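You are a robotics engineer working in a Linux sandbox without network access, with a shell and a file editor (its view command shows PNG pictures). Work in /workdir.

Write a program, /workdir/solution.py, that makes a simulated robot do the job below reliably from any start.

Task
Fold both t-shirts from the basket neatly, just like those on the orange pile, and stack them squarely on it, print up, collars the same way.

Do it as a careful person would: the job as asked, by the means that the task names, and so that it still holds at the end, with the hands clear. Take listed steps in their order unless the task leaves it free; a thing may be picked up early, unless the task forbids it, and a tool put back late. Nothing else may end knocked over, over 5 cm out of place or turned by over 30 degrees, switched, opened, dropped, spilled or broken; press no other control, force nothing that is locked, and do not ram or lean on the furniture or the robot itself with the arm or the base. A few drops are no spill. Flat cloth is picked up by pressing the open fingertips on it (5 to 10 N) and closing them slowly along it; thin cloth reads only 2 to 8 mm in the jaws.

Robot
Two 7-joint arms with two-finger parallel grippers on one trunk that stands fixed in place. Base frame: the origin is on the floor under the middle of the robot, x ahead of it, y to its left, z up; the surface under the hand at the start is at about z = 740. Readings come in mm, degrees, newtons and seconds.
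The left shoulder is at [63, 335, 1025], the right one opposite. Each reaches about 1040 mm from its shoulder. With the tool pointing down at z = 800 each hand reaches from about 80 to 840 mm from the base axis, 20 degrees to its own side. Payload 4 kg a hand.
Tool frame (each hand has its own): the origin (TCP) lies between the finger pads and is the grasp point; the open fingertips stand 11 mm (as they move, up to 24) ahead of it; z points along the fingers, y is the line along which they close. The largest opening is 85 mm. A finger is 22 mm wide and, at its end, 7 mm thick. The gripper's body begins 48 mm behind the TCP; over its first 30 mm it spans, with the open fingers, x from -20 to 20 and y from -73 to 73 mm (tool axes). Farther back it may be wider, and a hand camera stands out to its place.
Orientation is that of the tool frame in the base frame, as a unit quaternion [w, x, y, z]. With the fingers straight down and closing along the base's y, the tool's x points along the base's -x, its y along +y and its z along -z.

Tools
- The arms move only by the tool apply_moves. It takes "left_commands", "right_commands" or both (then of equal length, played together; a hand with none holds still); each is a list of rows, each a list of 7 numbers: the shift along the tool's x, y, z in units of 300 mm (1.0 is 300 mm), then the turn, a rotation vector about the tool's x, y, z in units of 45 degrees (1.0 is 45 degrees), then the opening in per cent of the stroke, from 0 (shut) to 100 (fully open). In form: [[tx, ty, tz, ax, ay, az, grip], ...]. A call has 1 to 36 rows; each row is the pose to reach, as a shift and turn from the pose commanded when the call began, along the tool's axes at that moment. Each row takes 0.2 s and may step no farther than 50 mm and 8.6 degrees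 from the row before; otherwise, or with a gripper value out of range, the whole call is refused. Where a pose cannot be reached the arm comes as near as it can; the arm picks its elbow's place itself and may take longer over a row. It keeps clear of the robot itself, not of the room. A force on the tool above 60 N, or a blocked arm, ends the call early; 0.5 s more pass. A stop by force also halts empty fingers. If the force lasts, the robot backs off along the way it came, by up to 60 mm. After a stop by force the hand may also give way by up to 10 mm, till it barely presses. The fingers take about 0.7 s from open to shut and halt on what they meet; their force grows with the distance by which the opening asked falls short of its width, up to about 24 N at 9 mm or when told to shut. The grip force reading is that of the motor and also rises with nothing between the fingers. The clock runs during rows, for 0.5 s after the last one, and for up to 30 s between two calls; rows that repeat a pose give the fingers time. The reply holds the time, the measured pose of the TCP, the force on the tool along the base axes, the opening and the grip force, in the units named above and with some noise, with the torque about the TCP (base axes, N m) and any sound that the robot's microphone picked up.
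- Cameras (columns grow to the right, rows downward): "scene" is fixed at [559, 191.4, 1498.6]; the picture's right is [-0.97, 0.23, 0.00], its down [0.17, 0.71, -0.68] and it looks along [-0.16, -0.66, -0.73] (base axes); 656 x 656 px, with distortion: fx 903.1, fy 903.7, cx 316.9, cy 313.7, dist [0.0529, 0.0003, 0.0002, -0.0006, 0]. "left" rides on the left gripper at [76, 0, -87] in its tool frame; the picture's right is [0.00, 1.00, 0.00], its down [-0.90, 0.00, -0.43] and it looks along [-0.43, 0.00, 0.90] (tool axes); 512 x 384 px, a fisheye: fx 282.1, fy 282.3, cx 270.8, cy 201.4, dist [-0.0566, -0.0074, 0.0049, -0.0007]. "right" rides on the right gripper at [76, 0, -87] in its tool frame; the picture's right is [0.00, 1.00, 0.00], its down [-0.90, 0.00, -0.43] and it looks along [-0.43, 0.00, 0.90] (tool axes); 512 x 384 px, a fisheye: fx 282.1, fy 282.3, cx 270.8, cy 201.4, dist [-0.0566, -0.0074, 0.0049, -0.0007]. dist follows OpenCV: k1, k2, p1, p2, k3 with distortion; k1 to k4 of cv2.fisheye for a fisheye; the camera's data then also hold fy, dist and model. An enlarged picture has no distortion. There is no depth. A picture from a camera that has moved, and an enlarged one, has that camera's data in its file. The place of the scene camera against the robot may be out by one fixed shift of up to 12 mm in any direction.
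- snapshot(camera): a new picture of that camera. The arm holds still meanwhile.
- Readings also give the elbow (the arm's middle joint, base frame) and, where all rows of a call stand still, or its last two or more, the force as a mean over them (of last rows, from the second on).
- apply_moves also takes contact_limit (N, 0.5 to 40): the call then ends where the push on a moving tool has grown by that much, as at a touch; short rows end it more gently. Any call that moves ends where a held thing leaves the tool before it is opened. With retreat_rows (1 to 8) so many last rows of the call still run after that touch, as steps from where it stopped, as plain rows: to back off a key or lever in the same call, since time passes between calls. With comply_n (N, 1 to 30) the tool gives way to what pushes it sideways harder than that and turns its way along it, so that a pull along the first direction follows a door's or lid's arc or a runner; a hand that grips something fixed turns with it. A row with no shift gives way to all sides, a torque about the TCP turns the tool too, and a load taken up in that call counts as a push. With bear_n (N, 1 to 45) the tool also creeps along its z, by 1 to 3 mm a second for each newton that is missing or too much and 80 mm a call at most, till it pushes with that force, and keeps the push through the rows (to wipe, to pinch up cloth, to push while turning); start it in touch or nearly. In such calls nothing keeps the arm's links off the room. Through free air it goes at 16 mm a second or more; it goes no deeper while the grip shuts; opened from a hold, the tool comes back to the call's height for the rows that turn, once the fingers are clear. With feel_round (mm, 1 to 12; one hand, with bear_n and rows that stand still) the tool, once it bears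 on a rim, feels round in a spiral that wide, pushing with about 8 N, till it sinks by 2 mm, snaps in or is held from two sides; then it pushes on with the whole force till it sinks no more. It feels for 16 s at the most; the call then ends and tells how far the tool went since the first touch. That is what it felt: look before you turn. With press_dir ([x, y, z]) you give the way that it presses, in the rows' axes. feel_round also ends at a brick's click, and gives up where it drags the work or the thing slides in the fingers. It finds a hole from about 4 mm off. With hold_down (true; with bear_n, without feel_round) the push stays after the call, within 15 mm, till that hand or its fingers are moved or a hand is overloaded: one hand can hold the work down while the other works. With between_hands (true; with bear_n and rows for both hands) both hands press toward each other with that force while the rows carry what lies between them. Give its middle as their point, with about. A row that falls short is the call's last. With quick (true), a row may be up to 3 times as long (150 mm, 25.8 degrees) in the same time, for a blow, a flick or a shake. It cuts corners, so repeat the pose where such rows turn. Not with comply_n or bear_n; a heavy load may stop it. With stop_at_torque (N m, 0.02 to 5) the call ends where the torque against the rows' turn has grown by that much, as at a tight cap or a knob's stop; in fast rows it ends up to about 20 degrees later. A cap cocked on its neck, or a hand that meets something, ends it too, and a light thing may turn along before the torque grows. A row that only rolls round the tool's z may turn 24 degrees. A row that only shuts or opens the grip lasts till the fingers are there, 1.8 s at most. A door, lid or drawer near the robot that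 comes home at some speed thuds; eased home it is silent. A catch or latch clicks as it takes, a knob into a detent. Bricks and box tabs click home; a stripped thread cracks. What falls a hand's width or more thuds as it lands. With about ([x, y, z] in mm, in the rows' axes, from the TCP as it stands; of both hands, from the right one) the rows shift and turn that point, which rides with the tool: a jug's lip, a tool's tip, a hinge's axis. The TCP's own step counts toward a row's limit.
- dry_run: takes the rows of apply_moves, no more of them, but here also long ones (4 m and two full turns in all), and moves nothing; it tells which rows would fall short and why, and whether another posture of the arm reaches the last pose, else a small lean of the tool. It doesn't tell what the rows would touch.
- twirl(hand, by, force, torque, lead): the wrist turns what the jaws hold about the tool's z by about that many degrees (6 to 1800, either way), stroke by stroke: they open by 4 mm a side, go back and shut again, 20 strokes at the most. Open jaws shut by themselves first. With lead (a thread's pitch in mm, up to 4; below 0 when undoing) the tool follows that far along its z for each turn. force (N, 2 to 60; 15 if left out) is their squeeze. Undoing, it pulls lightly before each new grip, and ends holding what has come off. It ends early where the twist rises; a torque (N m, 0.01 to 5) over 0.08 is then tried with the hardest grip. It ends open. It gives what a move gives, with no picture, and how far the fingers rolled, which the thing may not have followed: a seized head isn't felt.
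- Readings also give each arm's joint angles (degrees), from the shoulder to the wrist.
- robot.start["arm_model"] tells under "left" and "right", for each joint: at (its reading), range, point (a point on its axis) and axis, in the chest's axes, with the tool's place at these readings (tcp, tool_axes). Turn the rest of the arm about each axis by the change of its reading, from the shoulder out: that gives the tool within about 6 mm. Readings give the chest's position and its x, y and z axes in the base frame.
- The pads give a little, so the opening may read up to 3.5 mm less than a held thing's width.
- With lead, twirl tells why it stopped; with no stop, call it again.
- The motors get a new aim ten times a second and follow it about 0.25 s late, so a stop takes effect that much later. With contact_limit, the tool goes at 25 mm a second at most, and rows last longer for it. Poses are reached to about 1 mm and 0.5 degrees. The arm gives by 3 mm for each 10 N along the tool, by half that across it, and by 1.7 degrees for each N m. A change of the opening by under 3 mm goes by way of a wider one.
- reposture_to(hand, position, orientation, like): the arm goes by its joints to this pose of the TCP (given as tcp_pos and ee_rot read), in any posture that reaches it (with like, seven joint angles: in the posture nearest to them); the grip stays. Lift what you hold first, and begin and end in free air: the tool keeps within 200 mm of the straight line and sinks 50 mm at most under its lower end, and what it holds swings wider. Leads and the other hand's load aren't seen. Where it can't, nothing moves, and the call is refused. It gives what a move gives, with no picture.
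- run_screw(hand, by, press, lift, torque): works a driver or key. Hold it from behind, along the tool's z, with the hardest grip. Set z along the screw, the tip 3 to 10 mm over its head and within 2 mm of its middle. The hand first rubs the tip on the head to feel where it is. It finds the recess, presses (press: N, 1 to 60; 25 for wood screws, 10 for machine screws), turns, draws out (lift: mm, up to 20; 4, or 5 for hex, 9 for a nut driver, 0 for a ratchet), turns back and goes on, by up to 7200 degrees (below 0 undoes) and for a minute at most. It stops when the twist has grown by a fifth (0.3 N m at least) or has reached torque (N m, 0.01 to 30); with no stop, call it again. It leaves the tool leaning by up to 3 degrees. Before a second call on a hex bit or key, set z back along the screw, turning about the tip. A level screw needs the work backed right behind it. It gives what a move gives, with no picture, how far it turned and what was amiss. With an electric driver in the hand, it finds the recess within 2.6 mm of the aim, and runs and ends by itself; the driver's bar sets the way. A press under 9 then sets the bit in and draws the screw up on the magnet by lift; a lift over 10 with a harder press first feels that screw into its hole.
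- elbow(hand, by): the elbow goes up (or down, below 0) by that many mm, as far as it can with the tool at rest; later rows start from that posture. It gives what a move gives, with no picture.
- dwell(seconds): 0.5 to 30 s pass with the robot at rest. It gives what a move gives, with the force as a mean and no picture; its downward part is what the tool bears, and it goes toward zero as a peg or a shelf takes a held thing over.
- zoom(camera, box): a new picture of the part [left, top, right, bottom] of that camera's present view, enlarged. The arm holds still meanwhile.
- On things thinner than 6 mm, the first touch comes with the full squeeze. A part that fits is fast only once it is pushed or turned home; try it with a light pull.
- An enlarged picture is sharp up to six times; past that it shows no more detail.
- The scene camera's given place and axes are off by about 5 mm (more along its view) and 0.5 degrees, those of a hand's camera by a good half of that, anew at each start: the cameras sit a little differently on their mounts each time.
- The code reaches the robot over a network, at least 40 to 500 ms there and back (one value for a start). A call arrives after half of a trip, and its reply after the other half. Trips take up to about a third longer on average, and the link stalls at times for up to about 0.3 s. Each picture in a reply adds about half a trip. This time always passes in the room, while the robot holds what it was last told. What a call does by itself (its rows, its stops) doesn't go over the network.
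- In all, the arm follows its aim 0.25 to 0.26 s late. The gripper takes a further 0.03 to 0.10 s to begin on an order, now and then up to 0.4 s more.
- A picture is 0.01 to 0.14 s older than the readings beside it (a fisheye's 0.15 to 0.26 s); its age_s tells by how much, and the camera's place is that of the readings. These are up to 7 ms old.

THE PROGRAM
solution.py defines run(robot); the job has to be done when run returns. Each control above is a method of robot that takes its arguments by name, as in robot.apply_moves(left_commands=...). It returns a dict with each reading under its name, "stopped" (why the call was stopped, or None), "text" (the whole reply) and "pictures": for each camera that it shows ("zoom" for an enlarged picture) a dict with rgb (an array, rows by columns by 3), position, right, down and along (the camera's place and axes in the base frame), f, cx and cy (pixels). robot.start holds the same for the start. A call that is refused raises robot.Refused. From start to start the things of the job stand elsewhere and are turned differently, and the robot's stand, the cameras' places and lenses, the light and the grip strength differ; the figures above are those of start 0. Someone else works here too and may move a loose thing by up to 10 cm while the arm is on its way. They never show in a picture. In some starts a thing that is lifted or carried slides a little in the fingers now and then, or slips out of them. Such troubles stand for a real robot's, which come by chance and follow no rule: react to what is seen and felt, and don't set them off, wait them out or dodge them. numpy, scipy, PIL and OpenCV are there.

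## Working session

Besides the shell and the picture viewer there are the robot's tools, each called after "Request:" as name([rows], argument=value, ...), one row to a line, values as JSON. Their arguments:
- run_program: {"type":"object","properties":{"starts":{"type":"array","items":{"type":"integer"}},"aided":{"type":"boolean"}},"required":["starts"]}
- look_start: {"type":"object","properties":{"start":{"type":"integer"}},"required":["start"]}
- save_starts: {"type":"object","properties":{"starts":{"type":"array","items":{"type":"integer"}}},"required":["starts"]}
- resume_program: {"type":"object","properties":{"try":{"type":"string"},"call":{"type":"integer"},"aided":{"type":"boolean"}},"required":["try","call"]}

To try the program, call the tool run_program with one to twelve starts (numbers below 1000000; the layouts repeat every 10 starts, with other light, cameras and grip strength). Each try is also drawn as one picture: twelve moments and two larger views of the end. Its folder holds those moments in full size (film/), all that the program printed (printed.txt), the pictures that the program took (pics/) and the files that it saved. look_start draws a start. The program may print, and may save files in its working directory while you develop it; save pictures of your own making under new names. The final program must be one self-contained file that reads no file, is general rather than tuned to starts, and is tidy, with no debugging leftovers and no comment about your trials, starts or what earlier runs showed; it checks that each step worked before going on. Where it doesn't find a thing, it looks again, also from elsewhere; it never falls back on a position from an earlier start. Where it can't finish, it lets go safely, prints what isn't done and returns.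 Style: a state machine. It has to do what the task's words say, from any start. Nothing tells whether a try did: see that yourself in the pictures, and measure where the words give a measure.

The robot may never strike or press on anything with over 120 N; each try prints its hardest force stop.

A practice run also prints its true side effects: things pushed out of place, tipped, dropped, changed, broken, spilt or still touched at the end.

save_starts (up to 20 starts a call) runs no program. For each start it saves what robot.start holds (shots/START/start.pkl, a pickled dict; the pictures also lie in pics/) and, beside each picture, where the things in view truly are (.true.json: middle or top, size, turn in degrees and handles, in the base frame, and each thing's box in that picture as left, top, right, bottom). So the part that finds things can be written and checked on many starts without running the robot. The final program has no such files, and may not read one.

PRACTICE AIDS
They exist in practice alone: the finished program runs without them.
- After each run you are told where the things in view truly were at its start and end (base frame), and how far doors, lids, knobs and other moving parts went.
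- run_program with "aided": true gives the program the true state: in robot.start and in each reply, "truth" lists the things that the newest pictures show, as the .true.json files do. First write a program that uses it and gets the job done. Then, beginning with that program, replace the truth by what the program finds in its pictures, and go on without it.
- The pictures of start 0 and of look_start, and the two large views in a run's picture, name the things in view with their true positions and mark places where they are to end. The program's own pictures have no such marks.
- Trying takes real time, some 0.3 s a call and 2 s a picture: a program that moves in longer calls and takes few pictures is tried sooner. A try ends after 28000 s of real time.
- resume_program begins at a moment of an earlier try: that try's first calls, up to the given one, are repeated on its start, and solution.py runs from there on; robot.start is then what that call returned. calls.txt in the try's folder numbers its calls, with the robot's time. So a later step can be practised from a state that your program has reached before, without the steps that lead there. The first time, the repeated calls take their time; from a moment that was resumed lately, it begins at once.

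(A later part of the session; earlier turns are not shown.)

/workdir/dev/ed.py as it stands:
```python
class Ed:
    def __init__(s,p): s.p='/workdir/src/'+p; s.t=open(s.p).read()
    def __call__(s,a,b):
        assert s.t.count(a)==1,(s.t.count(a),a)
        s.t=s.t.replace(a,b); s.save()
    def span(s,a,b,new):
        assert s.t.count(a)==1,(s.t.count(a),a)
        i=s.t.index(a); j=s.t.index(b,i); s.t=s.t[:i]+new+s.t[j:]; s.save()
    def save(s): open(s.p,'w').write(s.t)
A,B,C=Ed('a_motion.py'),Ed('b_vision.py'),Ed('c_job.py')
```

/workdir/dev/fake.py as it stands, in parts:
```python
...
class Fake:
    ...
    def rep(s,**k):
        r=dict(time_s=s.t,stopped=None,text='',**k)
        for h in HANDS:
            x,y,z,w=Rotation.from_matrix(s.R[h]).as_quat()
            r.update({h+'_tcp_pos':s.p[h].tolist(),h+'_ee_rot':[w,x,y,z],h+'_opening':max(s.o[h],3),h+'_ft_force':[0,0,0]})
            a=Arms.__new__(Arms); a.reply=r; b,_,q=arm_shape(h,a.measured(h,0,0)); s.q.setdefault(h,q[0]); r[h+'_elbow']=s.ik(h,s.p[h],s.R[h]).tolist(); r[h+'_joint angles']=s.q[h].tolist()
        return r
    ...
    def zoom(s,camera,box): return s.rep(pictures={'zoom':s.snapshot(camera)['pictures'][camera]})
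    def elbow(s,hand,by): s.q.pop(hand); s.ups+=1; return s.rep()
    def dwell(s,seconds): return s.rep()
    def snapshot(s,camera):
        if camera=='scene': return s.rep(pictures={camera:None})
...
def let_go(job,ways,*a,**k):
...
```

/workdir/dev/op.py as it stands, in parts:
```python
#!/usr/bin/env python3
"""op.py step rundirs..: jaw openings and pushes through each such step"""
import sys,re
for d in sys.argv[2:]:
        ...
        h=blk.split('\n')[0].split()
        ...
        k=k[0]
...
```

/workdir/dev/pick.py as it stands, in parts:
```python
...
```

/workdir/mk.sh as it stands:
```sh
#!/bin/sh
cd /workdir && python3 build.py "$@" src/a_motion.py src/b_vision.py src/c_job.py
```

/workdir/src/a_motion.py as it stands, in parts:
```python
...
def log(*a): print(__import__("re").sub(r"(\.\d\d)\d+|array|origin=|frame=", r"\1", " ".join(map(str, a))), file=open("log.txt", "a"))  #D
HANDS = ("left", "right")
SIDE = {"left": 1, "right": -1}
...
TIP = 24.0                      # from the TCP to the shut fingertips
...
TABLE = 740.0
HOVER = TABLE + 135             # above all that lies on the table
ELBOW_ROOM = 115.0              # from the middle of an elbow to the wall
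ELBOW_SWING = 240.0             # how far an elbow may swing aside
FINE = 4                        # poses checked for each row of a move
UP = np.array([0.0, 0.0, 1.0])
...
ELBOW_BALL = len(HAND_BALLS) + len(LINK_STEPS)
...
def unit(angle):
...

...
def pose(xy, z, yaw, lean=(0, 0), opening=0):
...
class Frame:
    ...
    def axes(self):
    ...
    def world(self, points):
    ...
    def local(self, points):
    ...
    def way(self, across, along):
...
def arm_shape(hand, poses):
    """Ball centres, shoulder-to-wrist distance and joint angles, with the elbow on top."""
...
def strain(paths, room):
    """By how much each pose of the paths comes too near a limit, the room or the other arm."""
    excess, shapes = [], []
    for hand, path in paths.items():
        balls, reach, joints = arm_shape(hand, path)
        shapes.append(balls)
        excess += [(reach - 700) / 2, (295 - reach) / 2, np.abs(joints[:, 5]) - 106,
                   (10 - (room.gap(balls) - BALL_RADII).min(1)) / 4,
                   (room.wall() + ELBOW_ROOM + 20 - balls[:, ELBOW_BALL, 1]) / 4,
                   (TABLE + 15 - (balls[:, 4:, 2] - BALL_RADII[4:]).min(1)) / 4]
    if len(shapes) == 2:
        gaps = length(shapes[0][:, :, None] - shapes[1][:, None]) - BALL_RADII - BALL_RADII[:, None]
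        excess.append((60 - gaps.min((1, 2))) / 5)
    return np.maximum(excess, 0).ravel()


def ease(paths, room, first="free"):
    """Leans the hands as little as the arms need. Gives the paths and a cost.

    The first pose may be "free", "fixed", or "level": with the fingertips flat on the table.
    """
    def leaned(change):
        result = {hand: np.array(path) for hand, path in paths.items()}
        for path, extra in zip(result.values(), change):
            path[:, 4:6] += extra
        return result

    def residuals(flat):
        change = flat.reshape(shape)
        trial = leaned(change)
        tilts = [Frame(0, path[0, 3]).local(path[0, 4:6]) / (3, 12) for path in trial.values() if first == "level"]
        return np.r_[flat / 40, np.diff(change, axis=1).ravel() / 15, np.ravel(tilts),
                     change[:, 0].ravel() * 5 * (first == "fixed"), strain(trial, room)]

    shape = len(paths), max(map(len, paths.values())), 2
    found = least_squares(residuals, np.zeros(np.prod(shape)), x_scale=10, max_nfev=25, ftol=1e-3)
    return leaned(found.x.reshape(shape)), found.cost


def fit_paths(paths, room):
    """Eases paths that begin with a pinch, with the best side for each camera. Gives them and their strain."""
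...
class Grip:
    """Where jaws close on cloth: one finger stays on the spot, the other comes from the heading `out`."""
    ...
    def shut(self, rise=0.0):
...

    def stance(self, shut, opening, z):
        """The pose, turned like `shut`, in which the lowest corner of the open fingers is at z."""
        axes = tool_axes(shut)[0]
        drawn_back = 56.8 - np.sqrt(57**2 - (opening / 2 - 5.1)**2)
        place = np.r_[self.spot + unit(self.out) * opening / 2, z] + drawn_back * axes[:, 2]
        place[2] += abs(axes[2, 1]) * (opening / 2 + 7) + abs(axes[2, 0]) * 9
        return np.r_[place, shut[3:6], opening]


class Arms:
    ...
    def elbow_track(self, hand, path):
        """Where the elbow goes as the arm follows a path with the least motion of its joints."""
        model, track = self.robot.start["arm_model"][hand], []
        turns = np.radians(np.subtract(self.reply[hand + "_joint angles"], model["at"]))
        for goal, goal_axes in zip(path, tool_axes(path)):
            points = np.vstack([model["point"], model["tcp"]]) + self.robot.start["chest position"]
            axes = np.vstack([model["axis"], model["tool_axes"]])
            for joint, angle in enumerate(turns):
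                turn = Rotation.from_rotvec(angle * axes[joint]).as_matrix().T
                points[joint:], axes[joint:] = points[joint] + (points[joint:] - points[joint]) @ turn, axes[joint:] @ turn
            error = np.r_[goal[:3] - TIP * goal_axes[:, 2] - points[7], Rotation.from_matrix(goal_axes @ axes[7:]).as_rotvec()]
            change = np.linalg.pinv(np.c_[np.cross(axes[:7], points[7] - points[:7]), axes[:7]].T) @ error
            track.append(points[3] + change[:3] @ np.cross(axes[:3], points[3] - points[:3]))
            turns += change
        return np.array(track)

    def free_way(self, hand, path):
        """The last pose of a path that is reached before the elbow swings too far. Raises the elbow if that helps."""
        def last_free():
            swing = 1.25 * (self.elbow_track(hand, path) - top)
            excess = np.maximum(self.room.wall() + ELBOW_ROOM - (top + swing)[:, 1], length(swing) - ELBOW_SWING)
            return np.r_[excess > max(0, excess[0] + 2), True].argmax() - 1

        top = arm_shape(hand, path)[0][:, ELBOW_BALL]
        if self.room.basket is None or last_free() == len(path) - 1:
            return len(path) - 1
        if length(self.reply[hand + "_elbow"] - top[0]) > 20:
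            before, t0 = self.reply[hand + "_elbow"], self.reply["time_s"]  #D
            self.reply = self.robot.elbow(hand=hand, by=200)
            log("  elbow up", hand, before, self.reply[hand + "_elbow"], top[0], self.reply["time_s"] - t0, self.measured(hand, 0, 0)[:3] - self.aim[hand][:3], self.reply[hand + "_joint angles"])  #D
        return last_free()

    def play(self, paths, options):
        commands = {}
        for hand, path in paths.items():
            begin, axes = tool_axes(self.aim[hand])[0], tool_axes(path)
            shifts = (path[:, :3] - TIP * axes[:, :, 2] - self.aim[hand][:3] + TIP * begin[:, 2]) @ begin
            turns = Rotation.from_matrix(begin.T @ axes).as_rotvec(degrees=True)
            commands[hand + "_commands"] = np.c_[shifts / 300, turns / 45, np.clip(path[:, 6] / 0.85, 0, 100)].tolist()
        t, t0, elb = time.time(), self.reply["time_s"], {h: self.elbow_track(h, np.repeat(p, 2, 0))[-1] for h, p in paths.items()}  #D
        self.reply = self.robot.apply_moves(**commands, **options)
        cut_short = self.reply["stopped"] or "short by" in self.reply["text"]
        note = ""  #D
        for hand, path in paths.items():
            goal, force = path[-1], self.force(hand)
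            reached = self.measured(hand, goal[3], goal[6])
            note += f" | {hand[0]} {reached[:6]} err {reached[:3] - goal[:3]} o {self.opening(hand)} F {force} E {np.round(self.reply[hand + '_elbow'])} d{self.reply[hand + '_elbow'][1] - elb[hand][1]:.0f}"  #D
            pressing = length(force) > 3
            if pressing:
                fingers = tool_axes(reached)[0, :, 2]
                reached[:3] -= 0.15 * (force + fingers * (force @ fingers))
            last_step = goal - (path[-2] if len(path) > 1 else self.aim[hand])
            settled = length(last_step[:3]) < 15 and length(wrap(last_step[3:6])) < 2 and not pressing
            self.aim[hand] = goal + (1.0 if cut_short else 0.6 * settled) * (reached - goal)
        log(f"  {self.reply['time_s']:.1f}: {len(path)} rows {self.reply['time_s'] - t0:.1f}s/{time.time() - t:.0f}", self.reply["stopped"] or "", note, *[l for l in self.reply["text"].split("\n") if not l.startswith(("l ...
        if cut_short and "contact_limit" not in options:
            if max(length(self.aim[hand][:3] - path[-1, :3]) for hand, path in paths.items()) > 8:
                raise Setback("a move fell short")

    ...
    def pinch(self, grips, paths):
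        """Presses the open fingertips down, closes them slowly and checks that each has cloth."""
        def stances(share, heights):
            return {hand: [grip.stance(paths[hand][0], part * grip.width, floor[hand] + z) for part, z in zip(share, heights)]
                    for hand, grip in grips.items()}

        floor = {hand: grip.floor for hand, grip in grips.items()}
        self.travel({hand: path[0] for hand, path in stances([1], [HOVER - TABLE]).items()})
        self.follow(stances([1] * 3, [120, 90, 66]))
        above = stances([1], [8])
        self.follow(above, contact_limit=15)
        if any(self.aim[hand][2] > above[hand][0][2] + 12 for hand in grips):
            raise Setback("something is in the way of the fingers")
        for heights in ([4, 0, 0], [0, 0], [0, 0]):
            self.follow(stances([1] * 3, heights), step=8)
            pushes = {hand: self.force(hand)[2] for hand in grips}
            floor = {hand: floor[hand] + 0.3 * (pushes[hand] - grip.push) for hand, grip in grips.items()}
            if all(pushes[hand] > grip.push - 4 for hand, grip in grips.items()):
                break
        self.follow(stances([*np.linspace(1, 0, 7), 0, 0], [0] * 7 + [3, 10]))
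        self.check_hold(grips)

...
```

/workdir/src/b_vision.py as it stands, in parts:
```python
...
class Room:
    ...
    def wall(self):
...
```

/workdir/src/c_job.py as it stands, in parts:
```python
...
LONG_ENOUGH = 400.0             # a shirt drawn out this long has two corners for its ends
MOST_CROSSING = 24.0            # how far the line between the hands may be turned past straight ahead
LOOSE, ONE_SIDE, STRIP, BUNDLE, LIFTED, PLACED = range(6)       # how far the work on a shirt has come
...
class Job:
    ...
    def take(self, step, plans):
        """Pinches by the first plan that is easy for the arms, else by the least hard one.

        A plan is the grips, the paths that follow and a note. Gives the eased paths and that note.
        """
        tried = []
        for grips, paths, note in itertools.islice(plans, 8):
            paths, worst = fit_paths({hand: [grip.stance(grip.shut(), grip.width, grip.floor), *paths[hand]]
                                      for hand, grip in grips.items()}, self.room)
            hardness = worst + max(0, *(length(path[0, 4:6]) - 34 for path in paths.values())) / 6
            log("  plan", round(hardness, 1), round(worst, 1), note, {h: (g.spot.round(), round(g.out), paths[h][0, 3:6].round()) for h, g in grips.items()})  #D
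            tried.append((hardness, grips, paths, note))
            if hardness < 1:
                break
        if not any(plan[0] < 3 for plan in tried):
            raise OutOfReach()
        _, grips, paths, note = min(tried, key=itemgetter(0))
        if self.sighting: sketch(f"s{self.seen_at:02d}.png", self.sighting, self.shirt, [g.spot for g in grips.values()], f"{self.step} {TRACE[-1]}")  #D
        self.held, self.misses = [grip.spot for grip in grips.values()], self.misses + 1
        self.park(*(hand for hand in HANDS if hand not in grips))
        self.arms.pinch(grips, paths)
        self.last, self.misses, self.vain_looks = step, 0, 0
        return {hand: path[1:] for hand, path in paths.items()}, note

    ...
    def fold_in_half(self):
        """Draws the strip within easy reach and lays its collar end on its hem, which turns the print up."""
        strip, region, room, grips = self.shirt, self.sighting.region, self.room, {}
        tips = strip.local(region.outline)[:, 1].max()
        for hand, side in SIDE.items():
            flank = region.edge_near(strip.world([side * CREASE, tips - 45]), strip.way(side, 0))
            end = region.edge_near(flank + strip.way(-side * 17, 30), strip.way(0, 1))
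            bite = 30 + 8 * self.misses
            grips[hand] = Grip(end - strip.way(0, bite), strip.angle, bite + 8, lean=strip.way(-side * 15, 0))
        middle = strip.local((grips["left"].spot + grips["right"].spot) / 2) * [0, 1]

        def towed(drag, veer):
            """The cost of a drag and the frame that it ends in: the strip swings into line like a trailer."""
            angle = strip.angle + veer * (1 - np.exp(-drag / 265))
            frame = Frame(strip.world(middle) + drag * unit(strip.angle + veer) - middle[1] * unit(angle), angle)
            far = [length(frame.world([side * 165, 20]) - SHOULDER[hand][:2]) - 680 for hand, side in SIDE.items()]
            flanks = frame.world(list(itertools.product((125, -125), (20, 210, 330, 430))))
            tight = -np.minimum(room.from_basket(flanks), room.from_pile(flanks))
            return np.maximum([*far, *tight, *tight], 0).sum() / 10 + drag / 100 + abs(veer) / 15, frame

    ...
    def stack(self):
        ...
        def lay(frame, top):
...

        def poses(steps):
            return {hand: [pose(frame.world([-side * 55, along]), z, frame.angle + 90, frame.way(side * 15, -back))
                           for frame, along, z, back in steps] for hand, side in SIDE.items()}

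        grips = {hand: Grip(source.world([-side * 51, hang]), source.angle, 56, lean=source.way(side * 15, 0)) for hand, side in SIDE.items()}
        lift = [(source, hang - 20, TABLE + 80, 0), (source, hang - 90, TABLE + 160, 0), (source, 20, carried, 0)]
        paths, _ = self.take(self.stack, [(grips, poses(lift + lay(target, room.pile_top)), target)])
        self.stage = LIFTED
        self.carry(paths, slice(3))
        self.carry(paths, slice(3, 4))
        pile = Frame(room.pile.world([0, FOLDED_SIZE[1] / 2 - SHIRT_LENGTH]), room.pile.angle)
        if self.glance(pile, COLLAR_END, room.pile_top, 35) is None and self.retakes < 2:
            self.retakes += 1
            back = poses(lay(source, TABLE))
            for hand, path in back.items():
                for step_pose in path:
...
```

View /workdir/view/a.png

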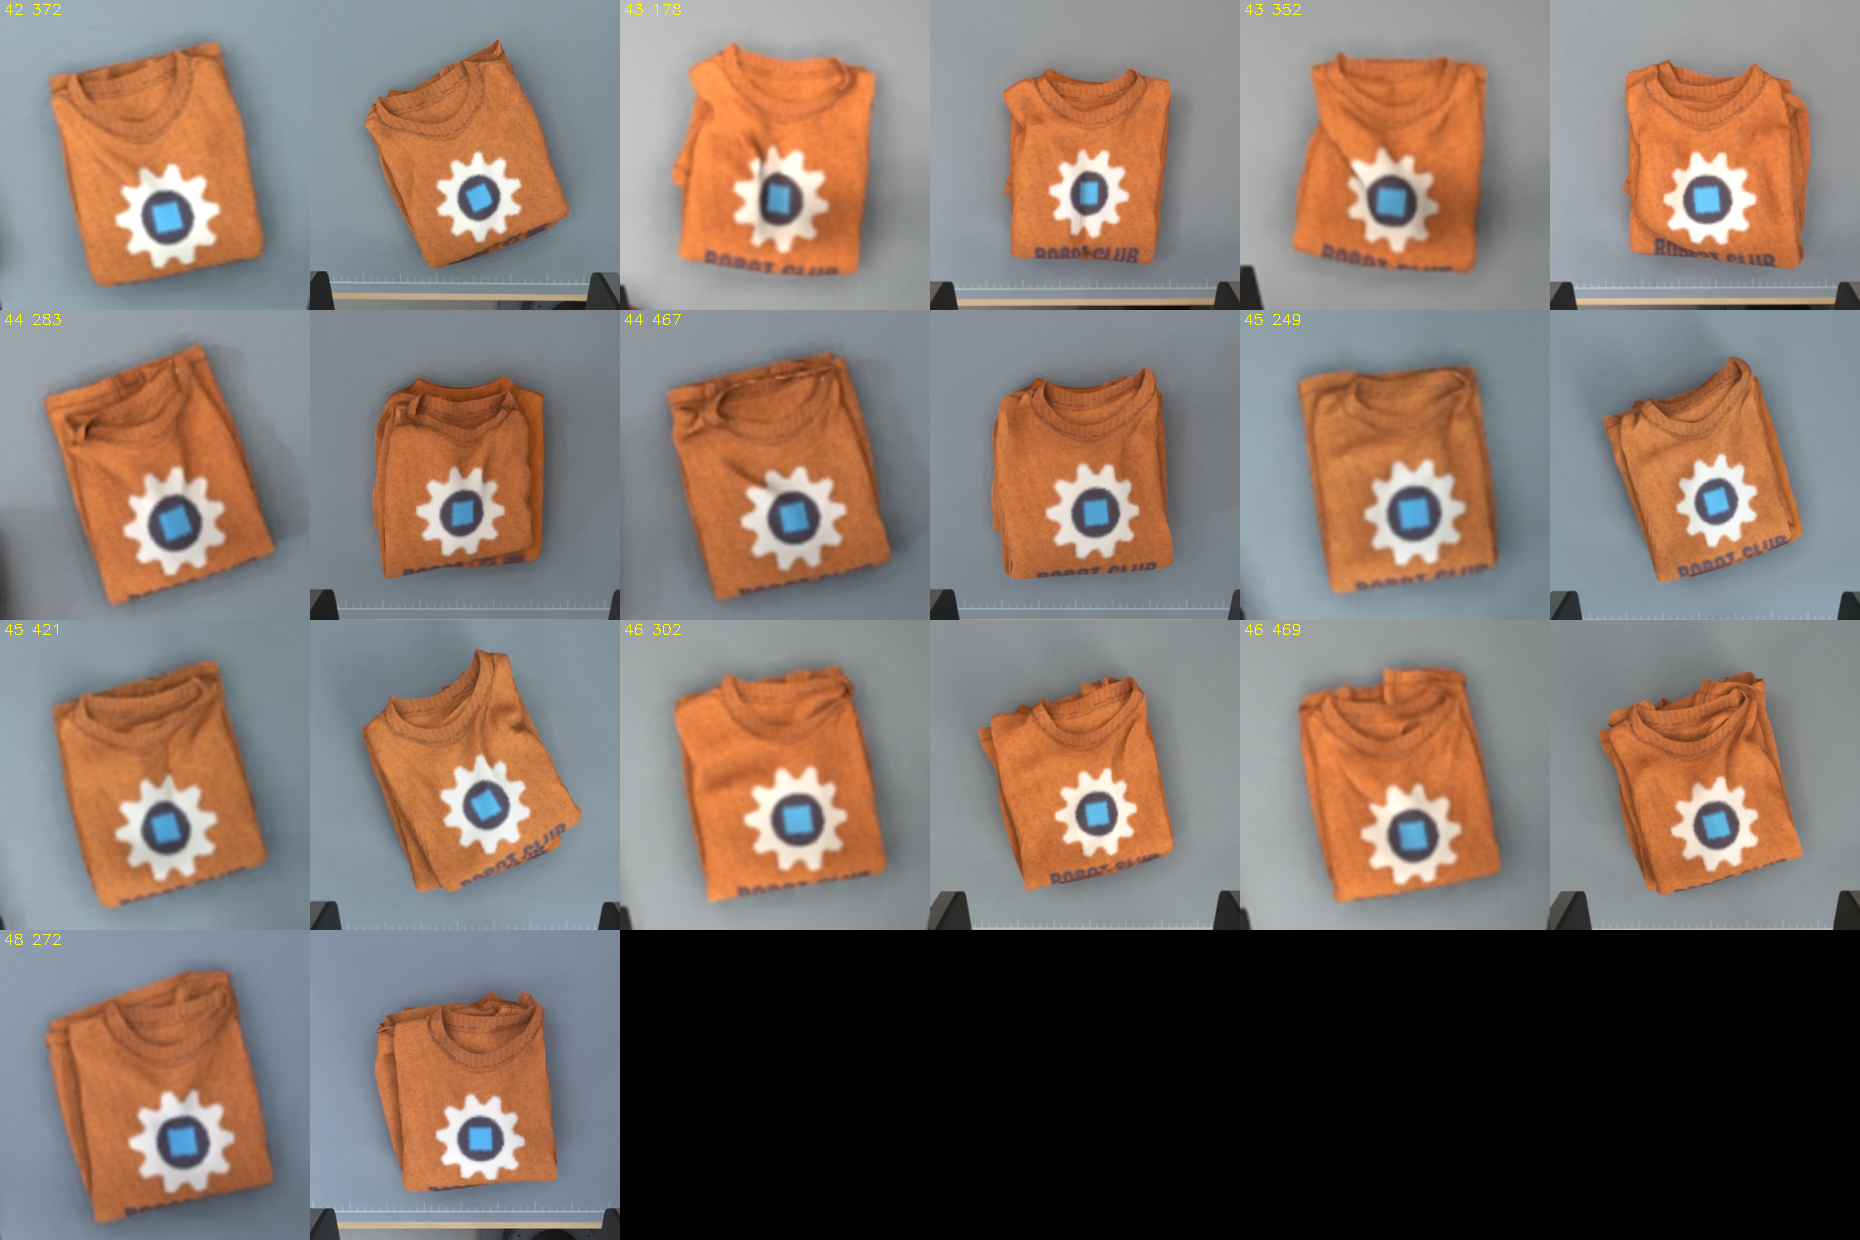

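```bash
cd /workdir; python3 dev/op.py 'stack' runs/022_start4* runs/020_start2* | cut -c1-220; grep -n "^== .* stack" runs/022_start4[34]/log.txt; grep -h "  bundle" runs/022_start4*/log.txt | cut -c1-140
```

```text
022_start42 33 stack push 10.4 8.5 [[746, 102, 4, -20], [746, 282, -4, 20]] open 7.6/6.2 7.4/4.8 7.4/4.8 6.9/4.8
022_start43 14 stack push 9.8 9.3 [[752, 84, 3, -26], [745, 265, 1, 16]] open 4.1/5.4 4.1/5.4 4.1/5.4 4.1/4.9
022_start43 31 stack push 8.6 6.6 [[754, 85, 5, -34], [746, 85, 2, 22]] open 4.7/5.0 4.0/5.0 4.0/5.0 4.0/4.7
022_start44 24 stack push 8.8 5.2 [[745, 108, 6, -18], [750, 288, 3, 24]] open 6.2/3.5 6.0/3.5 6.0/3.5 5.3/3.5
022_start44 43 stack push 9.8 10.1 [[743, 103, 2, -9], [748, 283, -8, 32]] open 6.4/6.8 6.4/6.8 6.4/6.8 6.1/6.8
022_start45 20 stack push 9.5 8.7 [[746, 98, 3, -21], [745, 278, -3, 21]] open 7.5/7.5 7.5/6.8 7.5/6.8 7.4/6.8
022_start45 37 stack push 8.8 10. [[746, 105, 5, -20], [746, 285, -6, 20]] open 4.8/7.6 4.6/7.2 4.6/7.2 4.6/7.2
022_start46 27 stack push 10.9 9.9 [[746, 100, 4, -21], [747, 280, -4, 21]] open 6.2/4.8 6.1/4.4 6.1/4.4 6.1/4.4
022_start46 44 stack push 11.1 8. [[746, 102, 4, -20], [745, 282, -4, 20]] open 6.9/6.6 6.9/5.8 6.9/5.8 6.9/5.8
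022_start48 22 stack push 9.6 8.7 [[745, 104, 5, -20], [746, 284, -5, 20]] open 4.2/6.2 4.2/6.2 4.2/6.2 4.2/5.1
020_start20 16 stack push 8.1 10.3 [[745, 91, 0, -21], [746, 271, 0, 21]] open 7.0/6.5 6.4/6.2 6.4/6.2 6.4/6.2
020_start20 31 stack push 10.4 11. [[747, 86, -1, -21], [745, 266, 1, 21]] open 6.7/4.5 6.5/4.5 6.5/4.5 6.2/4.5
020_start21 16 stack push 9.6 4.5 [[746, 104, 5, -20], [743, 284, -5, 20]] open 4.8/5.3 4.8/4.7 4.8/4.7 4.8/4.7
020_start21 35 stack push 10.2 9.5 [[745, 103, 5, -20], [746, 283, -5, 20]] open 5.9/6.3 5.3/5.9 5.3/5.9 5.3/5.9
020_start22 16 stack push 6.7 5.5 [[744, 113, 6, -16], [755, 293, 8, 26]] open 5.2/3.4 5.2/3.4 5.2/3.4 5.0/3.4
020_start22 39 stack push 10.4 8.1 [[745, 112, 7, -19], [752, 292, 5, 23]] open 6.0/4.7 6.0/4.5 6.0/4.5 5.3/4.5
020_start23 16 stack push 4.7 8.2 [[758, 77, 18, -27], [750, 77, 9, 29]] open 4.5/4.8 3.8/4.8 3.8/4.8 3.8/4.8
020_start23 43 stack push 9.5 11.1 [[746, 93, 1, -21], [746, 273, -2, 21]] open 6.5/7.1 6.5/6.6 6.5/6.6 6.5/6.6
020_start27 14 stack push 9. 10.4 [[745, 82, -3, -20], [747, 262, 3, 21]] open 7.2/6.8 7.2/6.5 7.2/6.5 7.2/6.5
020_start27 37 stack push 11.5 9.4 [[745, 80, -4, -20], [746, 260, 3, 20]] open 7.3/6.9 7.3/6.9 7.3/6.9 7.3/6.1
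020_start29 16 stack push 8.4 8.7 [[744, 104, 3, -14], [752, 284, 2, 27]] open 6.8/3.4 6.2/3.4 6.2/3.4 6.2/3.4
020_start29 33 stack push 12.4 9. [[746, 99, 2, -17], [748, 279, -1, 25]] open 6.4/6.6 6.0/6.6 6.0/6.6 6.0/6.6
runs/022_start43/log.txt:145:== 14 stack t=317 real=1040
runs/022_start43/log.txt:322:== 31 stack t=719 real=2653
runs/022_start44/log.txt:248:== 24 stack t=582 real=2121
runs/022_start44/log.txt:434:== 43 stack t=1031 real=3922
  bundle (Frame(([558.9,  61. ]), angle=12.19), ([170.6, 209.3]), ([510.2,  50.8])) 1.98
  bundle (Frame(([664.2, -44.2]), angle=-5.40), ([173.6, 203.8]), ([629.7, -48.1])) 9.15
  bundle (Frame(([686.7, -53.5]), angle=-5.35), ([168.6, 199.2]), ([650.2, -51.5])) 1.02
  bundle (Frame(([638.4,  60.6]), angle=18.26), ([166.1, 212.3]), ([593. ,  45.6])) 3.64
  bundle (Frame(([558.6,  37.5]), angle=13.03), ([179.3, 210.4]), ([517.4,  23.4])) 2.32
  bundle (Frame(([593.2, -31.9]), angle=7.82), ([168.3, 202.2]), ([558.1, -44.9])) 3.92
  bundle (Frame(([543.8, -48.1]), angle=15.43), ([169.1, 202.5]), ([501.7, -57.1])) -1.66
  bundle (Frame(([606.5,  10.7]), angle=10.26), ([174.4, 201.3]), ([570.9,  -5.4])) 4.28
  bundle (Frame(([582.5,  -3.2]), angle=11.50), ([165.4, 205.3]), ([534.2, -16.6])) 5.13
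  bundle (Frame(([569.8, -27.5]), angle=14.10), ([183.8, 210.2]), ([525.9, -49.7])) 5.54
```

```bash
cd /workdir; cat dev/lg.sh; cat dev/gl.py; cat dev/tr.py
```

```text
# lg.sh rundir from to : compact log
sed -n "/^== $2 /,/^== $3 /p" runs/$1/log.txt | sed -E 's/ err \[[^]]*\]//g; s/([0-9]{2,})\.[0-9]*/\1/g; s/ +/ /g; s/\[ /[/g' | cut -c1-${W:-300}
#!/usr/bin/env python3
"""gl.py rundirs.. : prints picture files of glances (two snapshots in a row)"""
import sys,glob,os,json
for d in sys.argv[1:]:
    fs=sorted(glob.glob(d+'/pics/*_left.png')+glob.glob(d+'/pics/*_right.png'),key=lambda f:int(os.path.basename(f).split('_')[0]))
    n=lambda f:int(os.path.basename(f).split('_')[0])
    print(' '.join(a+' '+b for a,b in zip(fs,fs[1:]) if n(b)==n(a)+1 and 'left' in a and 'right' in b and n(a)>20))
#!/usr/bin/env python3
"""tr.py rundirs..: true bundles (on the table and on the pile) in the pile's frame"""
import sys,ast,numpy as np,cv2
for d in sys.argv[1:]:
    T=[ast.literal_eval(l[l.index('{'):]) for l in open(d+'/truth.txt')]
    P=max((t for t in T[::-1] if t['name'].startswith('folded')),key=lambda t:t['centre'][2]); a=np.radians(P['yaw']+90)
    A=np.array([[np.sin(a),-np.cos(a)],[np.cos(a),np.sin(a)]]); loc=lambda p:np.c_[(np.atleast_2d(p)[:,:2]-P['centre'][:2])@A.T,np.atleast_2d(p)[:,2]].round().astype(int)
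    seen=[]
    for t in T[::-1]:
        if 'lies_open' not in t or t['lies_open']>.32 or t['centre'][1]<-200 or t['top_z']>900: continue
        if any(np.linalg.norm(np.subtract(t['centre'],s['centre']))<8 for s in seen): continue
        seen.append(t)
    for t in seen[::-1]:
        c=loc(t['corners']); r=cv2.minAreaRect(c[:,:2].astype('f4')); on=t['centre'][2]>780
        print(d[5:],'PILE ' if on else 'table','open',t['lies_open'],'box',*sorted(int(v) for v in r[1]),'z',int(t['centre'][2]),'top',int(t['top_z']),*(['turn',round((r[2]+45)%90-45),'mid',loc(t['centre'])[0,:2].tolist(),'neck',loc(t['neck'])[0].tolist(),'hem',loc(t['own_corners'])[:2].tolist(),'tips',loc(t['own_corners'])[2:,:2].tolist()] if on else []))
```

```bash
cd /workdir; W=250 sh dev/lg.sh 022_start42 12 13 | head -24; N=6 python3 dev/pick.py 022:42:7,9,11,14,18,20 022:44:17,19,21,36,38,40 022:45:13,15,17,30,32,34
```

```text
== 12 fold_in_half t=324 real=1078
 plan 0.6 0.6 Frame(([635, 55]), angle=204) {'left': (([426, 36]), 205, ([295, 14, -31])), 'right': (([464, -86]), 205, ([295, -6., 13]))}
 331: travel 7.5s/5 right [447 -93 875 295 -5.5 12 38 ] [21 29 0. 99 -17 54 -76] [22, 28, 1.4, 99, -17, 53, -75] 
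 338: travel 6.8s/6 left [409 27 879 295 14 -31 38 ] [26 19 0. 129 -79 21 112] [23, 19, -2.4, 129, -80, 20, 113] 
 340: 3 rows 1.8s/2 | l [409 26 810 294 14 -30] o 38 F [0.7 0.1 -0.1] E [245 223 1386] d-23 | r [446 -94 806 295 -5.4 12] o 38 F [0.6 0.2 1. ] E [289 -245 1366] d2
 343: 2 rows 3.3s/11 | l [408 27 750 294 14 -30] o 38 F [0. 0.6 0.3] E [290 169 1340] d-4 | r [446 -94 749 295 -5.3 12] o 38 F [0.4 -0.7 0.6] E [326 -237 1341] d2
 345: 3 rows 1.5s/15 | l [410 26 748 295 14 -31 ] o 39 F [-0.2 0.5 8.2] E [290 162 1335] d1 | r [447 -93 742 295 -5.1 12] o 38 F [-1.8 0.2 3.5] E [329 -240 1335] d-2
 346: 2 rows 1.4s/11 | l [410 26 748 295 14 -31 ] o 39 F [-0.9 1.8 8. ] E [290 162 1335] d1 | r [447 -93 742 295 -5.1 12] o 38 F [0.6 0.3 4.5] E [329 -240 1335] d-2
 349: 9 rows 3.3s/30 | l [425 35 754 294 14 -31] o 2.4 F [-0.3 0.4 0.4] E [296 184 1339] d3 | r [463 -85 749 294 -5.7 12] o 0.0 F [-0.4 -0.3 0.4] E [334 -232 1331] d1
SETBACK a hand has no cloth
== 13 recover t=350 real=1161
```

View /workdir/view/a.png

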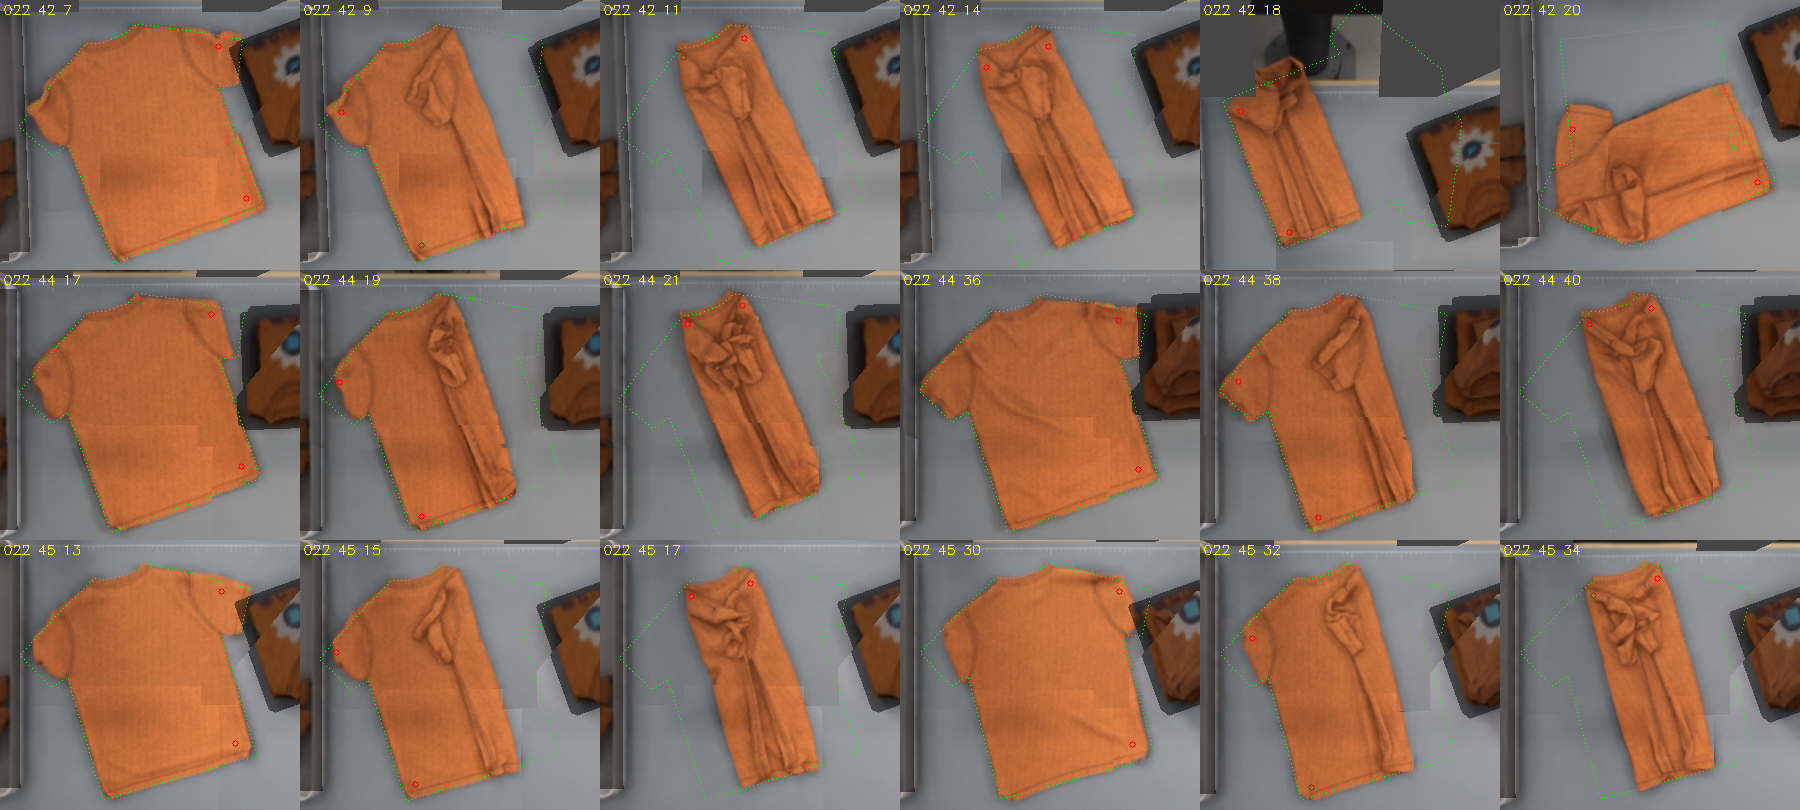

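```bash
cd /workdir; PYTHONPATH=dev python3 - <<'EOF'
from ed import *
A("""ELBOW_ROOM = 115.0              # from the middle of an elbow to the wall
ELBOW_SWING = 240.0             # how far an elbow may swing aside
""","""ELBOW_ROOM = 110.0              # from the middle of an elbow to the wall
ELBOW_SWING = 190.0             # how far an elbow swings aside by itself when its wrist is straight
""")
A("(room.wall() + ELBOW_ROOM + 20 - balls","(room.wall() + ELBOW_ROOM + 25 - balls")
A('''def ease(paths, room, first="free"):''','''def swing_risk(hand, path, room):
    """Grows for each pose as the wrist straightens with the elbow near the wall."""
    balls, _, joints = arm_shape(hand, path)
    nearness = 1 - (balls[:, ELBOW_BALL, 1] - room.wall() - ELBOW_ROOM) / ELBOW_SWING
    return np.maximum(nearness, 0) * np.maximum(20 - joints[:, 5] * np.cos(np.radians(joints[:, 4])), 0) / 6


def ease(paths, room, first="free"):''')
A("""/ (3, 12) for path in trial.values() if first == "level"]
        return np.r_[flat / 40, np.diff(change, axis=1).ravel() / 15, np.ravel(tilts),
""","""/ (3, 12) for path in trial.values() if first == "level"]
        risks = [swing_risk(hand, path, room) for hand, path in trial.items()]
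        return np.r_[flat / 40, np.diff(change, axis=1).ravel() / 15, np.ravel(tilts), np.ravel(risks),
""")
A("""            error = np.r_[goal[:3] - TIP * goal_axes[:, 2] - points[7], Rotation.from_matrix(goal_axes @ axes[7:]).as_rotvec()]
            change = np.linalg.pinv(np.c_[np.cross(axes[:7], points[7] - points[:7]), axes[:7]].T) @ error
""","""            error = np.r_[(goal[:3] - TIP * goal_axes[:, 2] - points[7]) / 1000, Rotation.from_matrix(goal_axes @ axes[7:]).as_rotvec()]
            effects = np.c_[np.cross(axes[:7], points[7] - points[:7]) / 1000, axes[:7]]
            change = effects @ np.linalg.solve(effects.T @ effects + 2e-4 * np.eye(6), error)
""")
A.span("    def free_way(","    def play(",'''    def free_way(self, hand, path):
        """The last pose of a path that is reached before the elbow swings to the wall. Raises the elbow if that helps."""
        def last_free():
            now, track = self.reply[hand + "_elbow"][1], self.elbow_track(hand, path)[:, 1]
            return np.r_[now + 1.2 * (track - track[0]) < min(self.room.wall() + ELBOW_ROOM, now - 2), True].argmax() - 1

        if self.room.basket is None or last_free() == len(path) - 1:
            return len(path) - 1
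        if self.reply[hand + "_elbow"][1] < arm_shape(hand, path[0])[0][0, ELBOW_BALL, 1] - 20:
            before, t0 = self.reply[hand + "_elbow"], self.reply["time_s"]  #D
            self.reply = self.robot.elbow(hand=hand, by=200)
            log("  elbow up", hand, before, self.reply[hand + "_elbow"], arm_shape(hand, path[0])[0][0, ELBOW_BALL], self.room.wall(), self.reply[hand + "_joint angles"])  #D
        return last_free()

''')
A("grip.push - 4 for","grip.push - 2.5 for")
C("strip.way(-side * 17, 30)","strip.way(-side * (21 + 4 * self.misses), 30)")
C("- 680 for hand, side in SIDE.items()]","- 695 for hand, side in SIDE.items()]")
t=open('/workdir/dev/fake.py').read()
t=t.replace("    def elbow(s,hand,by): s.q.pop(hand); s.ups+=1; return s.rep()","""    def elbow(s,hand,by):
        if abs(s.q[hand][5])>15: s.q.pop(hand)
        s.ups+=1; return s.rep()""")
open('/workdir/dev/fake.py','w').write(t)
EOF
grep -n "def stack" src/c_job.py
```

```text
441:    def stack(self):
```

```bash
cd /workdir; PYTHONPATH=dev python3 - <<'EOF'
from ed import *
A('''    def stance(self, shut, opening, z):''','''    def opened(self):
        return self.stance(self.shut(), self.width, self.floor)

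    def stance(self, shut, opening, z):''')
C("""            paths, worst = fit_paths({hand: [grip.stance(grip.shut(), grip.width, grip.floor), *paths[hand]]
                                      for hand, grip in grips.items()}, self.room)
""","""            paths, worst = fit_paths({hand: [grip.opened(), *paths[hand]] for hand, grip in grips.items()}, self.room)
""")
C.span("        def poses(steps):","        self.stage = LIFTED",'''        def level_grip(hand):
            """Only level jaws take every layer: where the hand must lean to reach, they are turned toward the corner."""
            for toe in range(0, 33, 4):
                out = source.angle + SIDE[hand] * toe
                grip = Grip(source.world([SIDE[hand] * (toe / 5 - 51), hang]), out, 56 + toe / 5,
                            lean=(20 + toe / 4) * unit(out - SIDE[hand] * 90))
                if arm_shape(hand, grip.opened())[1] < REACH:
                    break
            return grip

        def poses(steps):
            return {hand: [pose(frame.world([source.local(grip.spot)[0] - 4 * SIDE[hand], along]), z,
                                grip.shut()[3] + frame.angle - source.angle, frame.way(SIDE[hand] * 15, -back))
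                           for frame, along, z, back in steps] for hand, grip in grips.items()}

        grips = {hand: level_grip(hand) for hand in HANDS}
        lift = [(source, hang - 20, TABLE + 80, 0), (source, hang - 90, TABLE + 160, 0), (source, 20, carried, 0)]
        paths, _ = self.take(self.stack, [(grips, poses(lift + lay(target, room.pile_top)), target)])
        if min(map(self.arms.opening, HANDS)) < ALL_LAYERS and self.retakes < 2:
            self.retakes += 1
            return self.let_go({hand: source.way(0, 1) for hand in HANDS}, 60)
''')
A("HOVER = TABLE + 135 ","REACH = 700.0                   # from a shoulder to its wrist, with the elbow still bent\nHOVER = TABLE + 135 ")
A("(reach - 700) / 2","(reach - REACH) / 2")
C("MOST_CROSSING = 24.0 ","ALL_LAYERS = 3.8                # the least opening of jaws that hold all layers of a folded shirt\nMOST_CROSSING = 24.0 ")
EOF
./mk.sh; export OMP_NUM_THREADS=1; (python3 dev/fake.py 022 122 222 322 422 > /tmp/f1 2>&1 &  python3 dev/fake.py 522 622 722 822 922 > /tmp/f2 2>&1; wait); cat /tmp/f1 /tmp/f2 | sed 's/first second in_half stack check_pile/../g' | cut -c1-250; grep -h "elbow up" /tmp/fake?22/log.txt | cut -c1-120; grep -h -A2 " bundle " /tmp/fake?22/log.txt | grep plan | sed 's/Frame.*) {//; s/  */ /g' | awk 'NR%2'; N=7 python3 dev/pick.py 022:44:3,5,7,9,11,13,15 022:46:3,5,7,9,11,13,16 022:48:3,5,7,9,11,13,15 022:48:26,28,30,32,34,36 022:45:5
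```

```text
022 survey fetch spreadH (spreadS^) turn_asideS^ spreadH^ first second in_half stack fetch stretch spreadS first second in_half stack draw_out stretch spreadS .. t=1170 real=132
   wall gap 176 ups 0
122 survey fetch spreadH (spreadS^) turn_asideS^ spreadH^ first second in_half stack fetch stretch spreadS first second in_half stack draw_out stretch spreadS .. t=1168 real=155
   wall gap 158 ups 0
222 survey fetch spreadH (spreadS^) turn_asideS^ spreadH^ first second in_half stack fetch stretch spreadS first second in_half stack fetch look_again survey fetch look_again survey fetch look_again finish t=673 real=95
Not done: 2 of 2 shirts are not folded and stacked.
   wall gap 126 ups 0
322 survey fetch stretch spreadS^ (spreadH^) (spreadS^) turn_asideS^ spreadH^ first second in_half stack fetch stretch spreadS first second in_half stack fetch look_again survey fetch look_again survey fetch look_again finish t=725 real=97
Not done: 2 of 2 shirts are not folded and stacked.
   wall gap 159 ups 0
422 survey fetch spreadH (spreadS^) turn_asideS^ spreadH^ first second in_half stack fetch stretch spreadS first second in_half stack fetch look_again survey fetch look_again survey fetch look_again finish t=679 real=87
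Not done: 2 of 2 shirts are not folded and stacked.
   wall gap 142 ups 0
522 survey fetch stretch spreadS^ (spreadH^) (spreadS^) turn_asideS^ spreadH^ first second in_half stack fetch stretch spreadS first second in_half stack fetch look_again survey fetch look_again survey fetch look_again finish t=727 real=99
Not done: 2 of 2 shirts are not folded and stacked.
   wall gap 177 ups 0
622 survey fetch spreadH (spreadS^) turn_asideS^ spreadH^ first second in_half stack fetch stretch spreadS first second in_half stack fetch look_again survey fetch look_again survey fetch look_again finish t=675 real=75
Not done: 2 of 2 shirts are not folded and stacked.
   wall gap 160 ups 0
722 survey fetch spreadH (spreadS^) turn_asideS^ spreadH^ first second in_half stack fetch stretch spreadS first second in_half stack fetch look_again survey fetch look_again survey fetch look_again finish t=675 real=83
Not done: 2 of 2 shirts are not folded and stacked.
   wall gap 135 ups 0
822 survey fetch spreadH (spreadS^) turn_asideS^ spreadH^ first second in_half stack fetch stretch spreadS first second in_half stack draw_out stretch spreadS .. t=1170 real=137
   wall gap 158 ups 0
922 survey fetch spreadH (spreadS^) turn_asideS^ spreadH^ first second in_half stack fetch stretch spreadS first second in_half stack draw_out stretch spreadS .. t=1146 real=167
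   wall gap 127 ups 0
 plan 0.2 0.2 'left': (([767., -34.]), 28, ([298., 13., -23.])), 'right': (([ 767., -126.]), -20, ([250., 8., 23.]))}
 plan 0.2 0.2 'left': (([767., -34.]), 28, ([298., 13., -23.])), 'right': (([ 767., -126.]), -20, ([250., 8., 23.]))}
 plan 0.2 0.2 'left': (([647., 51.]), 15, ([105., 5., -20.])), 'right': (([674., -47.]), 15, ([285., -5., 20.]))}
 plan 0.2 0.2 'left': (([647., 51.]), 15, ([105., 5., -20.])), 'right': (([674., -47.]), 15, ([285., -5., 20.]))}
 plan 0.2 0.2 'left': (([600., 127.]), 20, ([110., 7., -19.])), 'right': (([635., 31.]), 20, ([290., -7., 21.]))}
 plan 0.2 0.2 'left': (([663., -10.]), -4, ([ 86., -1., -21.])), 'right': (([ 657., -112.]), -4, ([266., 1., 21.]))}
 plan 0.3 0.3 'left': (([626., 109.]), 15, ([105., 5., -18.])), 'right': (([652., 10.]), 15, ([285., -6., 23.]))}
 plan 0.2 0.2 'left': (([655., 23.]), 15, ([105., 5., -20.])), 'right': (([681., -76.]), 15, ([285., -5., 20.]))}
 plan 0.2 0.2 'left': (([687., 66.]), 10, ([100., 3., -20.])), 'right': (([704., -33.]), 2, ([272., -1., 21.]))}
 plan 0.2 0.2 'left': (([706., 52.]), -2, ([ 88., -1., -21.])), 'right': (([702., -50.]), -2, ([268., 1., 21.]))}
 plan 0.2 0.2 'left': (([618., 48.]), 20, ([110., 7., -20.])), 'right': (([653., -48.]), 20, ([290., -7., 20.]))}
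 plan 0.2 0.2 'left': (([618., 48.]), 20, ([110., 7., -20.])), 'right': (([653., -48.]), 20, ([290., -7., 20.]))}
 plan 0.2 0.2 'left': (([639., 140.]), 10, ([100., 4., -20.])), 'right': (([657., 39.]), 10, ([280., -4., 21.]))}
 plan 0.2 0.2 'left': (([639., 140.]), 10, ([100., 4., -20.])), 'right': (([657., 39.]), 10, ([280., -4., 21.]))}
```

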